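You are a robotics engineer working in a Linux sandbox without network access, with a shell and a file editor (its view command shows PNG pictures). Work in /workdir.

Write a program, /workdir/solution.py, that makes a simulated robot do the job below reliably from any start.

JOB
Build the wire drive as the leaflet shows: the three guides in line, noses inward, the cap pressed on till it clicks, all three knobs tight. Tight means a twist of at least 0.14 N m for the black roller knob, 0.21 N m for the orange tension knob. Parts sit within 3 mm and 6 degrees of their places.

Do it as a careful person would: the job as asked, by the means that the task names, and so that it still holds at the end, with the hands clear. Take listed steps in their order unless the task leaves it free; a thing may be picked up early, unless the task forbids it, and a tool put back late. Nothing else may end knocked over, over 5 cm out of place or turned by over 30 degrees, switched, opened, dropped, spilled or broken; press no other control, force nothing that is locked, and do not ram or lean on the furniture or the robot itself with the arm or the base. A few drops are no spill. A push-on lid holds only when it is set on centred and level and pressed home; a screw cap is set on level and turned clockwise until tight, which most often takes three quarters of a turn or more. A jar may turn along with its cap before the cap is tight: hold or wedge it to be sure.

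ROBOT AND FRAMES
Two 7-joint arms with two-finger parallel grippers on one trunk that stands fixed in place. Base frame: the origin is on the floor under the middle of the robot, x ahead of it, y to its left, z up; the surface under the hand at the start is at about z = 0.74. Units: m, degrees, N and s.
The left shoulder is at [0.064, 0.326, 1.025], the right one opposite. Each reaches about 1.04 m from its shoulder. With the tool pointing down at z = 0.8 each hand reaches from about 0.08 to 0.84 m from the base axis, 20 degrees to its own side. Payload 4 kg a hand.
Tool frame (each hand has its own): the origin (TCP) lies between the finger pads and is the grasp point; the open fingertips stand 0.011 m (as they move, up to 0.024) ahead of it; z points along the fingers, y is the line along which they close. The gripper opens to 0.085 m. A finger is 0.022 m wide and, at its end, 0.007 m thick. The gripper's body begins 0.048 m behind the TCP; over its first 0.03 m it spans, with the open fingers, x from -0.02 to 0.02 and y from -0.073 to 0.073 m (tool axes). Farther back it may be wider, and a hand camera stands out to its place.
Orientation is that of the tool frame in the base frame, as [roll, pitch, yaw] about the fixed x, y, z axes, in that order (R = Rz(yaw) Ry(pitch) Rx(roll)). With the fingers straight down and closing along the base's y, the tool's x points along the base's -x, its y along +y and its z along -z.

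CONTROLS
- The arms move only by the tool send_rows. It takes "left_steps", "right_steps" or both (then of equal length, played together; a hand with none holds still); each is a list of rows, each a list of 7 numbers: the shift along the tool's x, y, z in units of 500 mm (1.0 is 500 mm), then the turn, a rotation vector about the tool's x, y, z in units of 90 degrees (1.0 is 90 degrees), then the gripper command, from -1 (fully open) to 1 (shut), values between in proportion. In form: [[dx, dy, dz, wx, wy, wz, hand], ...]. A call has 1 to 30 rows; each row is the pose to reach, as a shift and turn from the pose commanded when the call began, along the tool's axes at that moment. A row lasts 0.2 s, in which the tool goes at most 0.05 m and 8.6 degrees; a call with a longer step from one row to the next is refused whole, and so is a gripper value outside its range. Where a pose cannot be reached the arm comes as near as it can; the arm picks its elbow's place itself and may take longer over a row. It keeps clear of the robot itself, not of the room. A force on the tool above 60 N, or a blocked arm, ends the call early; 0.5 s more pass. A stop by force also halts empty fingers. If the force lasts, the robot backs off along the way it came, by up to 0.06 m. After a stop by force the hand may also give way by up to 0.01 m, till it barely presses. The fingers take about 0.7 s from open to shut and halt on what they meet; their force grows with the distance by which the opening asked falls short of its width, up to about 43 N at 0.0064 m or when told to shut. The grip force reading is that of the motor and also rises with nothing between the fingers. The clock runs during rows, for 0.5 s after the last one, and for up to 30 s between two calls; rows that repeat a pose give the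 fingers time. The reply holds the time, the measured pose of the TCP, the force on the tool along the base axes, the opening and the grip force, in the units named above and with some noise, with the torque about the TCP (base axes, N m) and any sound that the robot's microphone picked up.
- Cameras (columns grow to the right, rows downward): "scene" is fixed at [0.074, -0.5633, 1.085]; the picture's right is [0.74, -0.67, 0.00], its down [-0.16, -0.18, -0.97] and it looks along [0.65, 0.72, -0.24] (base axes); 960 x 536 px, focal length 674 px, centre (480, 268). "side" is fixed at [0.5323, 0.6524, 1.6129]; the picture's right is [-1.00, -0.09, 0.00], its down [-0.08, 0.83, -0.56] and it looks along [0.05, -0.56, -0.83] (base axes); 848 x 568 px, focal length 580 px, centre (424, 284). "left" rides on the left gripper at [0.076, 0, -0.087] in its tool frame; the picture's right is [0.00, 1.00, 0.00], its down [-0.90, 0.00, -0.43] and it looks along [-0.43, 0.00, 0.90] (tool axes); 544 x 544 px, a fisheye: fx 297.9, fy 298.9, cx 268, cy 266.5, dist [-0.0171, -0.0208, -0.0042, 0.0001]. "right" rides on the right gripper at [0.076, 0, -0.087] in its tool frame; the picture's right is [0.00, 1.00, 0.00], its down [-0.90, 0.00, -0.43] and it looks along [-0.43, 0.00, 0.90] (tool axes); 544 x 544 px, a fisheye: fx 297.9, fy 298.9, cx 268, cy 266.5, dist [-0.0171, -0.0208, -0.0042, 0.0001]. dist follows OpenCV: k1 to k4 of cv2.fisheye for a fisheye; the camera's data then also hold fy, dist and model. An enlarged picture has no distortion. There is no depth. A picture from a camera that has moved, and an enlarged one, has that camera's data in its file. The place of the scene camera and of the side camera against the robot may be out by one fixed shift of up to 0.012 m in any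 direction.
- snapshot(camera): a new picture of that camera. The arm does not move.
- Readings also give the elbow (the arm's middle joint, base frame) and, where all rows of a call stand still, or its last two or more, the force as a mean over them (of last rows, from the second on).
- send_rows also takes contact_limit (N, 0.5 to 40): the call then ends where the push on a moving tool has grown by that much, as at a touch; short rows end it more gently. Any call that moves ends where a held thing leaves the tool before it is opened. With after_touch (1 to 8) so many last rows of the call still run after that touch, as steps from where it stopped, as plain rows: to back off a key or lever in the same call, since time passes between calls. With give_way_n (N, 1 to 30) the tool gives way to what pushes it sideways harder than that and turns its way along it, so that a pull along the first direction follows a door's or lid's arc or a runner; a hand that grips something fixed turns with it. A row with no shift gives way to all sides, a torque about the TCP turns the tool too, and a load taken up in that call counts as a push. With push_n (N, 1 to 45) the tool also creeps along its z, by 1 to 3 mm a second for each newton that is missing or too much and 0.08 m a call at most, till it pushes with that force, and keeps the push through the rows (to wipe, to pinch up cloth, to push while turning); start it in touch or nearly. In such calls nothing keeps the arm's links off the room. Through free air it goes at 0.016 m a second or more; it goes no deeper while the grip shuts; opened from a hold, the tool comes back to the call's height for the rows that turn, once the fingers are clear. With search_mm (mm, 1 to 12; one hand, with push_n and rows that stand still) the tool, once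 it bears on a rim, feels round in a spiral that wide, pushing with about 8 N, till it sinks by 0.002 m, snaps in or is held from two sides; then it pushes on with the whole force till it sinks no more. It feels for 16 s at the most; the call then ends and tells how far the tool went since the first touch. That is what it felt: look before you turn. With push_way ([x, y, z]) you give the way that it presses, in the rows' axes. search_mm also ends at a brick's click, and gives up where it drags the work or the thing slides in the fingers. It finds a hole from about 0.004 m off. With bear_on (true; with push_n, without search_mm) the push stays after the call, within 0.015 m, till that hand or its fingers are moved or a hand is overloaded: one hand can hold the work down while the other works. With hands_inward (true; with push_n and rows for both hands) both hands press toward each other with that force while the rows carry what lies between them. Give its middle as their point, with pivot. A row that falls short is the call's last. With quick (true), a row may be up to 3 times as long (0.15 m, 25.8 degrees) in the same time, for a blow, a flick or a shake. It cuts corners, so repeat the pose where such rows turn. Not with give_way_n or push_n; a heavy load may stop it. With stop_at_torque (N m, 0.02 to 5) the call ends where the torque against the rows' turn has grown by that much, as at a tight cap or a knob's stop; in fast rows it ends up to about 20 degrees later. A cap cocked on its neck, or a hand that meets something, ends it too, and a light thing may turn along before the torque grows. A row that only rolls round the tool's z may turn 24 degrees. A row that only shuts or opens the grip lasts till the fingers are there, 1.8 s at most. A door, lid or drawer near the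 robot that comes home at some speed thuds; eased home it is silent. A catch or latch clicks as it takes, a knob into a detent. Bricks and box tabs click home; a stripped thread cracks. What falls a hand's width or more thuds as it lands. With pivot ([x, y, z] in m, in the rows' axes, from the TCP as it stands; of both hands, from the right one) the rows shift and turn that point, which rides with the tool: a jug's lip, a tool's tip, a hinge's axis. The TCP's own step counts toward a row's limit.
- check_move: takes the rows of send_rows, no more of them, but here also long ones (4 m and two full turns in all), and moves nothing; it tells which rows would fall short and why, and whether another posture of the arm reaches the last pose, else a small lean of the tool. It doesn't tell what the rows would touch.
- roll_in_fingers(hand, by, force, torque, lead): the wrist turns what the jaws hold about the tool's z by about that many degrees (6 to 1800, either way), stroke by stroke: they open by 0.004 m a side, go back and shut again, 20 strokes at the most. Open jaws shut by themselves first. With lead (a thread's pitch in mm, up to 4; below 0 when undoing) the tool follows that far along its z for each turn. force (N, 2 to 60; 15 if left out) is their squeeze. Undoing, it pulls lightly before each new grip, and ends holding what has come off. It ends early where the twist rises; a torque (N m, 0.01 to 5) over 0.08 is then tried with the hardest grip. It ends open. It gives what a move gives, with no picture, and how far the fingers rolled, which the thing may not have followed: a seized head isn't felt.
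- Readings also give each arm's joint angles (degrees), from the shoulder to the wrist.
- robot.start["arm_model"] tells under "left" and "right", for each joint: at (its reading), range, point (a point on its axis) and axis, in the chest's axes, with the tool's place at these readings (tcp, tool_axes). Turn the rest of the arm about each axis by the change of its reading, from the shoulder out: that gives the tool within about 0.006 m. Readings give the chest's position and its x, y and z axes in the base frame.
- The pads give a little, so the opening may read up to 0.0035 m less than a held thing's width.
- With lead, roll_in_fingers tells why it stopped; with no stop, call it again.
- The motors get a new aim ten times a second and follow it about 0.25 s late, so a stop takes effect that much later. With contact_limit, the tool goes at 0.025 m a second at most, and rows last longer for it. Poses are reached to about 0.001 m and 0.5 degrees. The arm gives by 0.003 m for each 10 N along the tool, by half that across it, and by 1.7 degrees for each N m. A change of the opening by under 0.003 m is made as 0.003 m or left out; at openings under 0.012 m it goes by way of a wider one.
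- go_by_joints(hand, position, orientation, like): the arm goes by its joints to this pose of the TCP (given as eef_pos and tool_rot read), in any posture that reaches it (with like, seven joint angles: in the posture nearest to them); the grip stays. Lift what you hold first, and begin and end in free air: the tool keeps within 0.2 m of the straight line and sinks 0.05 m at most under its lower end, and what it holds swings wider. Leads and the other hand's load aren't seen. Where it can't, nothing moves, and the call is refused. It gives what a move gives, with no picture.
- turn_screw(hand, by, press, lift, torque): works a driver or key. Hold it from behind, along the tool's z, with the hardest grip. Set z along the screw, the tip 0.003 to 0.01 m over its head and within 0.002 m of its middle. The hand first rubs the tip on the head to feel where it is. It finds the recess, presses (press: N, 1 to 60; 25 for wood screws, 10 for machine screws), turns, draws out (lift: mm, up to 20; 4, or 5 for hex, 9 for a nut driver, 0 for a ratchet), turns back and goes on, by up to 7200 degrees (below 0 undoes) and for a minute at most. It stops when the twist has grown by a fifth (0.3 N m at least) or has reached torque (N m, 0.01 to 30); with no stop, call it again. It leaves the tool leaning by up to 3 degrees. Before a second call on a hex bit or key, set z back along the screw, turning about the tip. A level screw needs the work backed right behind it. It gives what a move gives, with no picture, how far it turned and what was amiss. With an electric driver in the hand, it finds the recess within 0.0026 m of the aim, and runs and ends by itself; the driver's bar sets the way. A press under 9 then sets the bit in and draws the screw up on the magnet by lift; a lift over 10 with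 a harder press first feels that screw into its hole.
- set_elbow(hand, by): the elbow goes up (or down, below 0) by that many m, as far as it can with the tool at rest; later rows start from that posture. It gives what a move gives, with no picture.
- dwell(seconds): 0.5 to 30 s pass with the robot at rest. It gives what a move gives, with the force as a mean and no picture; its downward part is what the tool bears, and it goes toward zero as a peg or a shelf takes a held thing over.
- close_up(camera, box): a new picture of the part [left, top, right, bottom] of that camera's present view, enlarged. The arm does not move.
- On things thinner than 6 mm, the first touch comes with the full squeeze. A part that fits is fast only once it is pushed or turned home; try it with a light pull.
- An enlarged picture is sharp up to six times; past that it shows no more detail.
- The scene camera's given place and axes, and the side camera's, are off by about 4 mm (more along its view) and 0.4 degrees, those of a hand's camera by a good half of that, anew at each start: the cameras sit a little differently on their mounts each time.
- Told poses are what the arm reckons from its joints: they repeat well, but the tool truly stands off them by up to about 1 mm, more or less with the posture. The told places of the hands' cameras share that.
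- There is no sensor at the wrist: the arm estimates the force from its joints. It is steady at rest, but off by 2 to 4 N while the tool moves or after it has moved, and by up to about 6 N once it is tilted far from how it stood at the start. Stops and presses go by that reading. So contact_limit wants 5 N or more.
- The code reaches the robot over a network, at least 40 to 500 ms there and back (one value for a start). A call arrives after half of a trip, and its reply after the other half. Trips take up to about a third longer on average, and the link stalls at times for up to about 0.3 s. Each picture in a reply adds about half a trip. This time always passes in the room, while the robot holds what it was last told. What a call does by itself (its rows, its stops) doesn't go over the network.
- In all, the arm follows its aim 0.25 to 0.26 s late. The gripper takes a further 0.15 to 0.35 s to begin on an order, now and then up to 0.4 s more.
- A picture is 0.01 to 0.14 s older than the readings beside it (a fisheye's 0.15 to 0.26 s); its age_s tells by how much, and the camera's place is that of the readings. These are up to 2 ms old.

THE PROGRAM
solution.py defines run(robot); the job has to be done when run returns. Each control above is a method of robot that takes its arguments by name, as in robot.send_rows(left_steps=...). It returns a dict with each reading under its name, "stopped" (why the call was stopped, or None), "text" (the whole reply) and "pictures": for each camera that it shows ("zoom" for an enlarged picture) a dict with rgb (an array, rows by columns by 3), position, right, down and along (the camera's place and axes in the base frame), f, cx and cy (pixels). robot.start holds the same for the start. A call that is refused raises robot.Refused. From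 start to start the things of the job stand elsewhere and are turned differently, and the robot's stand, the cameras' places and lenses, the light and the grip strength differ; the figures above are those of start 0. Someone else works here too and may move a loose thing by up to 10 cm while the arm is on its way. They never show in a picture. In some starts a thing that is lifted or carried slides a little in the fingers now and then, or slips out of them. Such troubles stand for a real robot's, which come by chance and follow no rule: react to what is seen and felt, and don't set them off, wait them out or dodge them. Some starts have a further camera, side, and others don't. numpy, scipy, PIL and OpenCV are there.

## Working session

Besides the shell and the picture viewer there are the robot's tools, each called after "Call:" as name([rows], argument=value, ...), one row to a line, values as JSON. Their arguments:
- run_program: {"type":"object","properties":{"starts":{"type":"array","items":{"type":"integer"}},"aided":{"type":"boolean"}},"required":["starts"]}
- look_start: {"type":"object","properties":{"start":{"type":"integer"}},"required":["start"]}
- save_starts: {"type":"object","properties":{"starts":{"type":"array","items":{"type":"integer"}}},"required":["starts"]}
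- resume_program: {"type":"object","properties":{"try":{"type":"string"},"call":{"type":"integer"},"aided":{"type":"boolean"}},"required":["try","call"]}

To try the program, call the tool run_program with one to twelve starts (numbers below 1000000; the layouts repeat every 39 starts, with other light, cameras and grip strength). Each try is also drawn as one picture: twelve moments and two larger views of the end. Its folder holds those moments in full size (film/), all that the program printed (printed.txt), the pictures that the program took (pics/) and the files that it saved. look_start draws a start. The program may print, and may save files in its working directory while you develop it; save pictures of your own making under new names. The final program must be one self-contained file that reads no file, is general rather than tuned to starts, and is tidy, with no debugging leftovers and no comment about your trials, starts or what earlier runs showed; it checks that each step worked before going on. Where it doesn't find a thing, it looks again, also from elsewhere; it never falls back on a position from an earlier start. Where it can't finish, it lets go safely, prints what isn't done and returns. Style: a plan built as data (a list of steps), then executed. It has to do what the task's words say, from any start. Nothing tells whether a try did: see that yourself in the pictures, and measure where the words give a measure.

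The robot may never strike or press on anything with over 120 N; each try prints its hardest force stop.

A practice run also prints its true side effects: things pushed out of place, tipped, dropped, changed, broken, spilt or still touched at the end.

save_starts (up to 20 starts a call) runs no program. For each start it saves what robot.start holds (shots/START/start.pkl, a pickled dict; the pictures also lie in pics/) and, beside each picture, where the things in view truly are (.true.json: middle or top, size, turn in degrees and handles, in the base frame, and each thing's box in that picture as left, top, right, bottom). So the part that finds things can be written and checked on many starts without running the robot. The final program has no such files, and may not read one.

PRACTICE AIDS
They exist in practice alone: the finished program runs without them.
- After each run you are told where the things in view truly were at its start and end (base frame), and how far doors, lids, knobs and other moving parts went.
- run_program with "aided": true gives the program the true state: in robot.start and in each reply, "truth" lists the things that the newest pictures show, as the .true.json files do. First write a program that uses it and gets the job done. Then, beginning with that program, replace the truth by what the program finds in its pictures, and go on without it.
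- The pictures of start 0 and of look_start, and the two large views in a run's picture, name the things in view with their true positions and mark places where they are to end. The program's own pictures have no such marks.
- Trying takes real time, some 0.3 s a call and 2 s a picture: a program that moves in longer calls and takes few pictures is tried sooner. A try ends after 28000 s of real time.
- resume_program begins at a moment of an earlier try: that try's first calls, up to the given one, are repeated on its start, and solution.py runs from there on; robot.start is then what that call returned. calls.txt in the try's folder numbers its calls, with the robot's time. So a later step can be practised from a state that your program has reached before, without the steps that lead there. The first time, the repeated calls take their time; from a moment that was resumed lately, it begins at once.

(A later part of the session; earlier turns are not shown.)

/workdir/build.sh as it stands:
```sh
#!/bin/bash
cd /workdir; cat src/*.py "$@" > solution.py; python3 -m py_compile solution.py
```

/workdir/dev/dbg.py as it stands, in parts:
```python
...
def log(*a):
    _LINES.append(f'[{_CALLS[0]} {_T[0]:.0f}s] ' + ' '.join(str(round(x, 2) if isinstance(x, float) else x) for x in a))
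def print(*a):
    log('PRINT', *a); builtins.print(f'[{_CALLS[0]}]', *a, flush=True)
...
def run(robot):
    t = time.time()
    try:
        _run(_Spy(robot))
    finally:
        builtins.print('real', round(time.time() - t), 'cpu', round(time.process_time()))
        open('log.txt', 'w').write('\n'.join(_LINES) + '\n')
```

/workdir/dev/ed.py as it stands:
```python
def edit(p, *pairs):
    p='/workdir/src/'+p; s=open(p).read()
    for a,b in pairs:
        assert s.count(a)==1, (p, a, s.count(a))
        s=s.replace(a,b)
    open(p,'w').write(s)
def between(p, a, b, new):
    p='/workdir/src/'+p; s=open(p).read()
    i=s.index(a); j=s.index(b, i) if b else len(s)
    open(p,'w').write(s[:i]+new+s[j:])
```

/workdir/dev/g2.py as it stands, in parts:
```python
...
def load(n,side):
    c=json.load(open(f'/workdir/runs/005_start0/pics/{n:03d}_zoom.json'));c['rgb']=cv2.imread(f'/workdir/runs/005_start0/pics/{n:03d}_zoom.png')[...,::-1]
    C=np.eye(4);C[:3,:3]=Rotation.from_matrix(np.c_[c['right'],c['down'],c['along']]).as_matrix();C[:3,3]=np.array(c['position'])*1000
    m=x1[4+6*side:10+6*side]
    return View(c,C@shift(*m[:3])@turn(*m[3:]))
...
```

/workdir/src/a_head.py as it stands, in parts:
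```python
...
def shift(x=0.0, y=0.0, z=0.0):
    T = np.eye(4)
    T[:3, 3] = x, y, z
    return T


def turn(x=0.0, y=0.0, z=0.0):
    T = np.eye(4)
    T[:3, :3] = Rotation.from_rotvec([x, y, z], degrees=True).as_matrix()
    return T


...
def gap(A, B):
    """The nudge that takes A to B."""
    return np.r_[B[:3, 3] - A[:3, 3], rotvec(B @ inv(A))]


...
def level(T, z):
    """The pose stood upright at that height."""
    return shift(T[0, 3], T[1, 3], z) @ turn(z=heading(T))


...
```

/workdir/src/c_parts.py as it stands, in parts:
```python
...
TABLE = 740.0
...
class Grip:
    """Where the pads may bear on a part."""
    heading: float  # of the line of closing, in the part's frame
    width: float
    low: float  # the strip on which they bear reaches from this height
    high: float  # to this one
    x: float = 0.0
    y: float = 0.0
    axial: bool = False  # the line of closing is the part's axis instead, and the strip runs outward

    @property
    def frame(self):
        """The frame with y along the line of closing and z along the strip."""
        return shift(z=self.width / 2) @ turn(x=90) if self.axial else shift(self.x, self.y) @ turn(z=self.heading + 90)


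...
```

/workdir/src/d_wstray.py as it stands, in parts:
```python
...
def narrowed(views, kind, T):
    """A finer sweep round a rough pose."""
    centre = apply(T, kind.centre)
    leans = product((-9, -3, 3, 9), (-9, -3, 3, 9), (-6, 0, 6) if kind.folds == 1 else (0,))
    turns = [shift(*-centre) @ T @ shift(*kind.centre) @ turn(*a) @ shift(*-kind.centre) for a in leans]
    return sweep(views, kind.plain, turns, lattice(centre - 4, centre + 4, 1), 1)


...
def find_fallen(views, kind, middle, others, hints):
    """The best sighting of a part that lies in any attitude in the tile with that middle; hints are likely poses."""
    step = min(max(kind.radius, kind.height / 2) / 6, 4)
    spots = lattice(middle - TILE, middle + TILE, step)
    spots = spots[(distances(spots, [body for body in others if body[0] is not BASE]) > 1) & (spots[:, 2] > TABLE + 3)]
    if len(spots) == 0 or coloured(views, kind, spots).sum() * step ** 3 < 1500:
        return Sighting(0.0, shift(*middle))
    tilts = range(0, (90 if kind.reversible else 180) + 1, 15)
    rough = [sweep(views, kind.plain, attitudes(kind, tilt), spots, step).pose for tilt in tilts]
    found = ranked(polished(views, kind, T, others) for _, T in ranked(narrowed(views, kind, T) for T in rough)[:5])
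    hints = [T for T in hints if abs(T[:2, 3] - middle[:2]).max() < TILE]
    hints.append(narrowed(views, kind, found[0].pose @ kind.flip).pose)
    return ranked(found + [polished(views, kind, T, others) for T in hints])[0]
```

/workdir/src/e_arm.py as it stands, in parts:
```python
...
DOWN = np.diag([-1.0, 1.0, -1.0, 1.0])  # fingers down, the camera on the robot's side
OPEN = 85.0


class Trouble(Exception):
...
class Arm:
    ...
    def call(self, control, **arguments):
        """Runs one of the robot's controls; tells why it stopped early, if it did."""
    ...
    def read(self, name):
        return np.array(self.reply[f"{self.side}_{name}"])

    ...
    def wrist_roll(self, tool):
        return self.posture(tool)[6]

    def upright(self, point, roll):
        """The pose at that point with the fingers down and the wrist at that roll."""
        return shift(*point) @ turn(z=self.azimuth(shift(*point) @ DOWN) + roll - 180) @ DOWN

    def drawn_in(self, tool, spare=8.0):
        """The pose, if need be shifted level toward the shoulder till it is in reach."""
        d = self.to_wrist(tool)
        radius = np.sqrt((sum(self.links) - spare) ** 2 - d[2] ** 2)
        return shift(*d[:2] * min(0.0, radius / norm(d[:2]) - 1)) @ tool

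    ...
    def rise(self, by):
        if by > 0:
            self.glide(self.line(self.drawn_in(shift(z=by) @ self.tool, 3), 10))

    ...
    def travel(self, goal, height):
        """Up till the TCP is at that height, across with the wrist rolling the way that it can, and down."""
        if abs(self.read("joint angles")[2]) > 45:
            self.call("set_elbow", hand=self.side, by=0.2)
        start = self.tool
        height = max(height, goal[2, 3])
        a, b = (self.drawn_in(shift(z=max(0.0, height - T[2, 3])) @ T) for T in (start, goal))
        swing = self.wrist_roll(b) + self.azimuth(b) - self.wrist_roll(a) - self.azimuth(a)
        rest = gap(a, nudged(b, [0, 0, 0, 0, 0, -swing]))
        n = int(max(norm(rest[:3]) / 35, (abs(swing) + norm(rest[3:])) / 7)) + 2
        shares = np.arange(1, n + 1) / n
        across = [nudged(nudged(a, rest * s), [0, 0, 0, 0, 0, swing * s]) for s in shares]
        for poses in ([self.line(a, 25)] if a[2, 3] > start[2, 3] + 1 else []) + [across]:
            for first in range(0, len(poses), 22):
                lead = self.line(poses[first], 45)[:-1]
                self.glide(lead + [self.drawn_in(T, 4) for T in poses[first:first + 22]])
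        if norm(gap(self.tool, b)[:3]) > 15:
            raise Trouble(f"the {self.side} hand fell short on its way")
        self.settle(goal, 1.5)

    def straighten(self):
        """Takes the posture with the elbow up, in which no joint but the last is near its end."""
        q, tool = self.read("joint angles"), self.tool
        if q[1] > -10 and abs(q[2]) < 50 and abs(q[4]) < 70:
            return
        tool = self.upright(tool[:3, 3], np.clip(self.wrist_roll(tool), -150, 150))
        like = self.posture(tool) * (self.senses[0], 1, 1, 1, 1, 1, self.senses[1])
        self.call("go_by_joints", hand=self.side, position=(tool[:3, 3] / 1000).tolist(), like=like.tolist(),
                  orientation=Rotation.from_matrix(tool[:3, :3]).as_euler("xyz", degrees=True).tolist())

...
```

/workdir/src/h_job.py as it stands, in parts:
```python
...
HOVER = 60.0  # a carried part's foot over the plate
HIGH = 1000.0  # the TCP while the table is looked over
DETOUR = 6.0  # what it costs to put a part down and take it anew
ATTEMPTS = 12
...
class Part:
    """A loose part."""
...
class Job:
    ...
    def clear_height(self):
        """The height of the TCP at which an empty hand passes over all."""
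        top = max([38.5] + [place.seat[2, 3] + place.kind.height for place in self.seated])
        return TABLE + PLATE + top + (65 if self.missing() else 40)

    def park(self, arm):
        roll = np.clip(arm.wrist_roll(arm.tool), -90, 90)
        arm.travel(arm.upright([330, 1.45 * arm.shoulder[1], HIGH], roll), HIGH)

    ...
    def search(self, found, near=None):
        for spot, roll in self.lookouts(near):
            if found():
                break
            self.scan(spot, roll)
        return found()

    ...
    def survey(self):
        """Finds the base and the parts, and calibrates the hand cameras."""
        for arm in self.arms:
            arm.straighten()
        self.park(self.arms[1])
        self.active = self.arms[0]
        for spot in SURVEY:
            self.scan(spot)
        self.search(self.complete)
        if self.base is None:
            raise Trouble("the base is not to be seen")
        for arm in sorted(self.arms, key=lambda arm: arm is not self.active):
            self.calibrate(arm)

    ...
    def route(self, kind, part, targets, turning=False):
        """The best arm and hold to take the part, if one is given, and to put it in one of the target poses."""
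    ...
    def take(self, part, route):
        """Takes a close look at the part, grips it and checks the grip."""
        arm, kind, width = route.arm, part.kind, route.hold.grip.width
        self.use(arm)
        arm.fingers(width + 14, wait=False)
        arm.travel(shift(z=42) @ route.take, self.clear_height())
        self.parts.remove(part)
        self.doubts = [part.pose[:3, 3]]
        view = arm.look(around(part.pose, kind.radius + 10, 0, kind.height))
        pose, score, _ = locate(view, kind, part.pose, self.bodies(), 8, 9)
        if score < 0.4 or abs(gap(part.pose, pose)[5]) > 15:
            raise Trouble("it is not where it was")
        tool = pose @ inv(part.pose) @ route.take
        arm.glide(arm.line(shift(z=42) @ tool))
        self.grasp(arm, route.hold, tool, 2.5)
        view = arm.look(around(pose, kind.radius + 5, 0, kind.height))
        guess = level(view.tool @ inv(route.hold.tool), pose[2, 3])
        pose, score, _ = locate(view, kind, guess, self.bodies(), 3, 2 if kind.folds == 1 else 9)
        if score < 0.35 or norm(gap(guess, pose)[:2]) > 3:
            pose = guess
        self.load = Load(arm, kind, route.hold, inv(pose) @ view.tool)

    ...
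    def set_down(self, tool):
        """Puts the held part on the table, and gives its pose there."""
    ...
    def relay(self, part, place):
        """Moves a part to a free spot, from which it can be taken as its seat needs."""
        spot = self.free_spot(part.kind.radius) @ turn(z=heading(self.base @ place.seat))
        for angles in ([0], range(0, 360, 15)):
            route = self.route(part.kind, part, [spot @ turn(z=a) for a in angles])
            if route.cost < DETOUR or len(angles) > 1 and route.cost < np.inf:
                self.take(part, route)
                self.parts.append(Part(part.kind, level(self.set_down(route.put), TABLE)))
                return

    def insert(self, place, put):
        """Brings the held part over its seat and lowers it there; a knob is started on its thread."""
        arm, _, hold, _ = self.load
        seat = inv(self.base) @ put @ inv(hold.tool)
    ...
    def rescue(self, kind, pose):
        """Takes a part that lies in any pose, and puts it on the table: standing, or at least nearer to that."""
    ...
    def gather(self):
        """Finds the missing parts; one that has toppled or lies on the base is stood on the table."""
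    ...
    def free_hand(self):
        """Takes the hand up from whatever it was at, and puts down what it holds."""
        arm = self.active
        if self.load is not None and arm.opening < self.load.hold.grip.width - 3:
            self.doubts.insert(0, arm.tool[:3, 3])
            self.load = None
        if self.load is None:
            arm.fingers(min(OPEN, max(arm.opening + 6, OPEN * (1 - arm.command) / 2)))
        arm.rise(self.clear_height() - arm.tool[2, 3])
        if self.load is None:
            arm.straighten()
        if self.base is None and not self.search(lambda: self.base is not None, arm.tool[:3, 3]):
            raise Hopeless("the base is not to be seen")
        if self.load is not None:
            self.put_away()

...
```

```bash
cd /workdir && cp -r src src_v5 && python3 - <<'EOF'
exec(open('dev/ed.py').read())
edit('h_job.py',
 ("if score < 0.4 or abs(gap(part.pose, pose)[5]) > 15:", "if score < 0.3 or abs(gap(part.pose, pose)[5]) > 15:"),
 ("""                self.parts.append(Part(part.kind, level(self.set_down(route.put), TABLE)))
                return
""", """                self.parts.append(Part(part.kind, level(self.set_down(route.put), TABLE)))
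                return
        self.parts.remove(part)
        self.rescue(part.kind, part.pose)
        self.gather()
"""),
 ("""        arm.rise(self.clear_height() - arm.tool[2, 3])
        if self.load is None:
            arm.straighten()
""", """        arm.rise(self.clear_height() - arm.tool[2, 3])
"""),
 ("""        for arm in self.arms:
            arm.straighten()
        self.park(self.arms[1])
        self.active = self.arms[0]
""", """        self.arms[0].straighten()
        self.park(self.arms[1])
        self.active = self.arms[0]
"""),
 ("HIGH = 1000.0  # the TCP while the table is looked over\n", ""),
)
edit('e_arm.py',
 ("OPEN = 85.0\n", "OPEN = 85.0\nHIGH = 1000.0  # the TCP while the table is looked over\n"),
 ("""        if abs(self.read("joint angles")[2]) > 45:
            self.call("set_elbow", hand=self.side, by=0.2)
""", """        if self.command < 1:
            self.straighten()
"""),
 ("""        q, tool = self.read("joint angles"), self.tool
        if q[1] > -10 and abs(q[2]) < 50 and abs(q[4]) < 70:
            return
        tool = self.upright(tool[:3, 3], np.clip(self.wrist_roll(tool), -150, 150))
""", """        q = self.read("joint angles")
        if q[1] > -10 and abs(q[2]) < 45 and abs(q[4]) < 70:
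            return
        self.rise(HIGH - self.tool[2, 3])
        tool = self.drawn_in(self.upright(self.tool[:3, 3], np.clip(self.wrist_roll(self.tool), -120, 120)), 15)
"""),
)
edit('d_wstray.py',
 ("""    hints.append(narrowed(views, kind, found[0].pose @ kind.flip).pose)
""", """    hints += [narrowed(views, kind, found[0].pose @ shift(z=z) @ turn(y=180)).pose for z in (9, kind.height)]
"""))
EOF
grep -n "flip" src/*.py
```

```text
src/c_parts.py:80:    def flip(self):
src/c_parts.py:85:        return pose @ self.flip if self.reversible and lean(pose) > 90 else pose
src/g_plan.py:13:        for flip in (0, 180) if kind.folds == 1 else (0,):
src/g_plan.py:14:            yield Hold(grip, tilt, grip.frame @ shift(z=grip.low + (10 - abs(aside)) * dip) @ turn(z=flip)
src/g_plan.py:21:    found, flips = [], (0, 180) if kind.folds == 1 else (0,)
src/g_plan.py:22:    for grip, flip, tilt, depth, aside in product(kind.grips + kind.spare_grips, flips, range(-180, 180, 15),
src/g_plan.py:25:        tool = shift(z=strip.mean()) @ turn(z=flip) @ DOWN @ turn(y=tilt) @ shift(x=aside, z=depth - tip)
```

```bash
cd /workdir && python3 - <<'EOF'
exec(open('dev/ed.py').read())
edit('h_job.py', ("        self.arms[0].straighten()\n", ""))
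edit('c_parts.py', ("""    @property
    def flip(self):
        return shift(z=self.height) @ turn(x=180)

""", ""), ("pose @ self.flip if", "pose @ shift(z=self.height) @ turn(x=180) if"))
EOF
./build.sh dev/dbg.py dev/inject.py; ls runs/019_start5/film | tail -4; python3 - <<'EOF'
from PIL import Image
im=Image.open('/workdir/runs/019_start5/film.png'); print(im.size)
EOF
```

```text
08_894s.png
09_1045s.png
10_1287s.png
11_1484s.png
(1280, 1000)
```

```bash
cd /workdir && ls runs/019_start5/pics | head -8; ls shots/5/pics; python3 - <<'EOF'
from PIL import Image
import glob
ims=[]
for n,box in ((5,None),(8,None),(14,None),(0,None)):
    f=glob.glob(f'/workdir/shots/{n}/pics/*scene.png')[0]
    import json
    t=json.load(open(f[:-4]+'.true.json'))
    t=t if isinstance(t,list) else t.get('things',t)
    b=[x for x in t if 'base' in x['name']][0]['box']
    im=Image.open(f).convert('RGB'); cx,cy=(b[0]+b[2])//2,(b[1]+b[3])//2
    ims.append(im.crop((cx-110,cy-75,cx+110,cy+75)).resize((660,450),Image.LANCZOS))
W=Image.new('RGB',(1320,900))
for i,im in enumerate(ims): W.paste(im,(i%2*660,i//2*450))
W.save('/tmp/a.png')
EOF
```

```text
000_left.json
000_left.png
000_right.json
000_right.png
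000_scene.json
000_scene.png
000_side.json
000_side.png
000_left.json
000_left.png
000_left.true.json
000_right.json
000_right.png
000_right.true.json
000_scene.json
000_scene.png
000_scene.true.json
000_side.json
000_side.png
000_side.true.json
```

View /tmp/a.png

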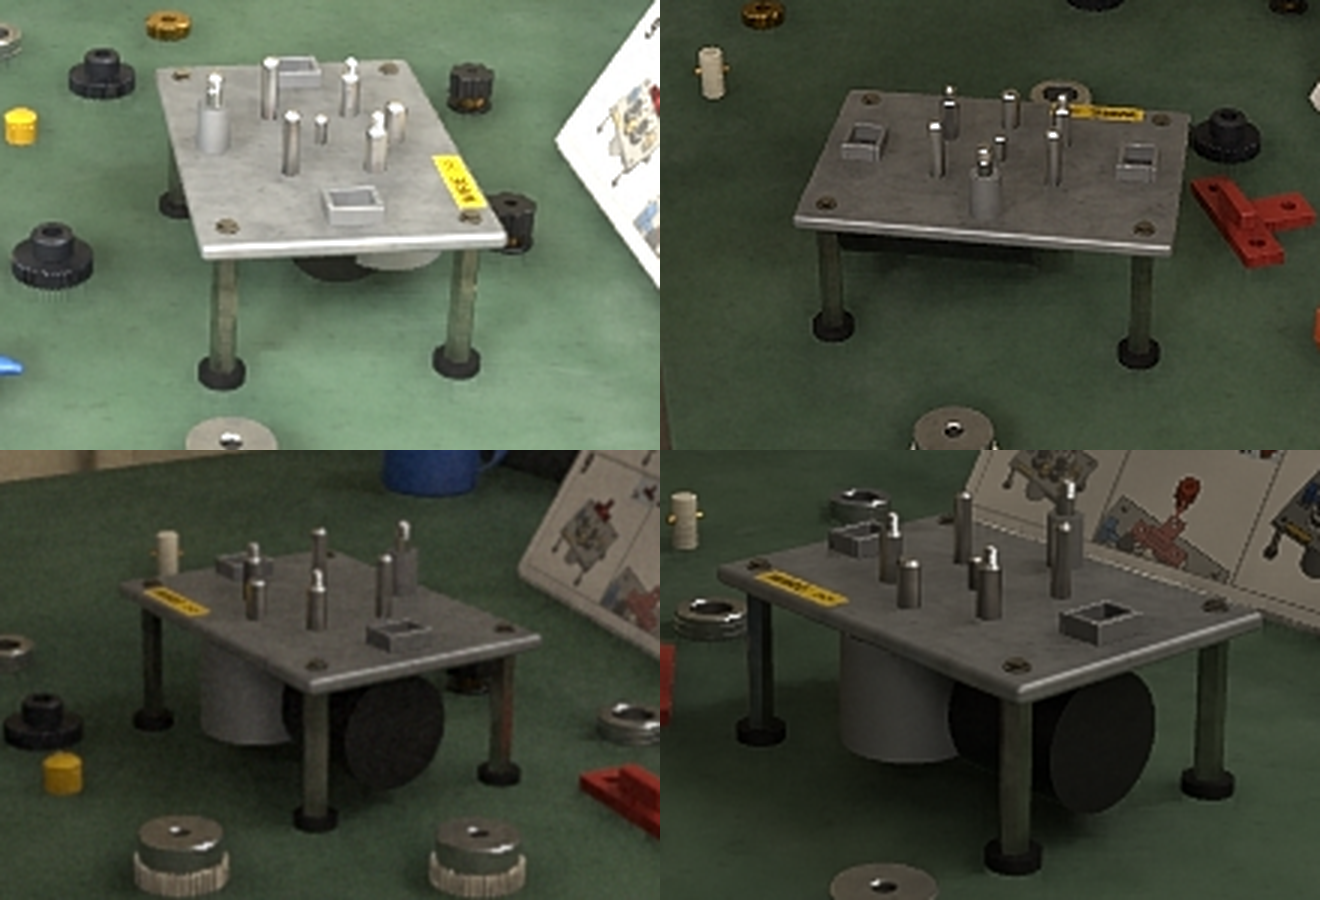

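```bash
cd /workdir && ./build.sh dev/dbg.py && cat > dev/judge.py <<'EOF'
"""Prints the notable log lines of a run."""
import sys,glob,re
for d in sorted(glob.glob(f'/workdir/runs/{sys.argv[1]}_start*'), key=lambda d:int(d.split('start')[1])):
    L=open(d+'/log.txt').read().split('\n')
    print('==',d.split('_')[-1], L[-2][:60])
    for l in L:
        if re.search(sys.argv[2] if len(sys.argv)>2 else 'PRINT|LOST|RESCUE',l) and 'is built' not in l: print('  ',l[:170])
EOF
```

```text
(no output)
```

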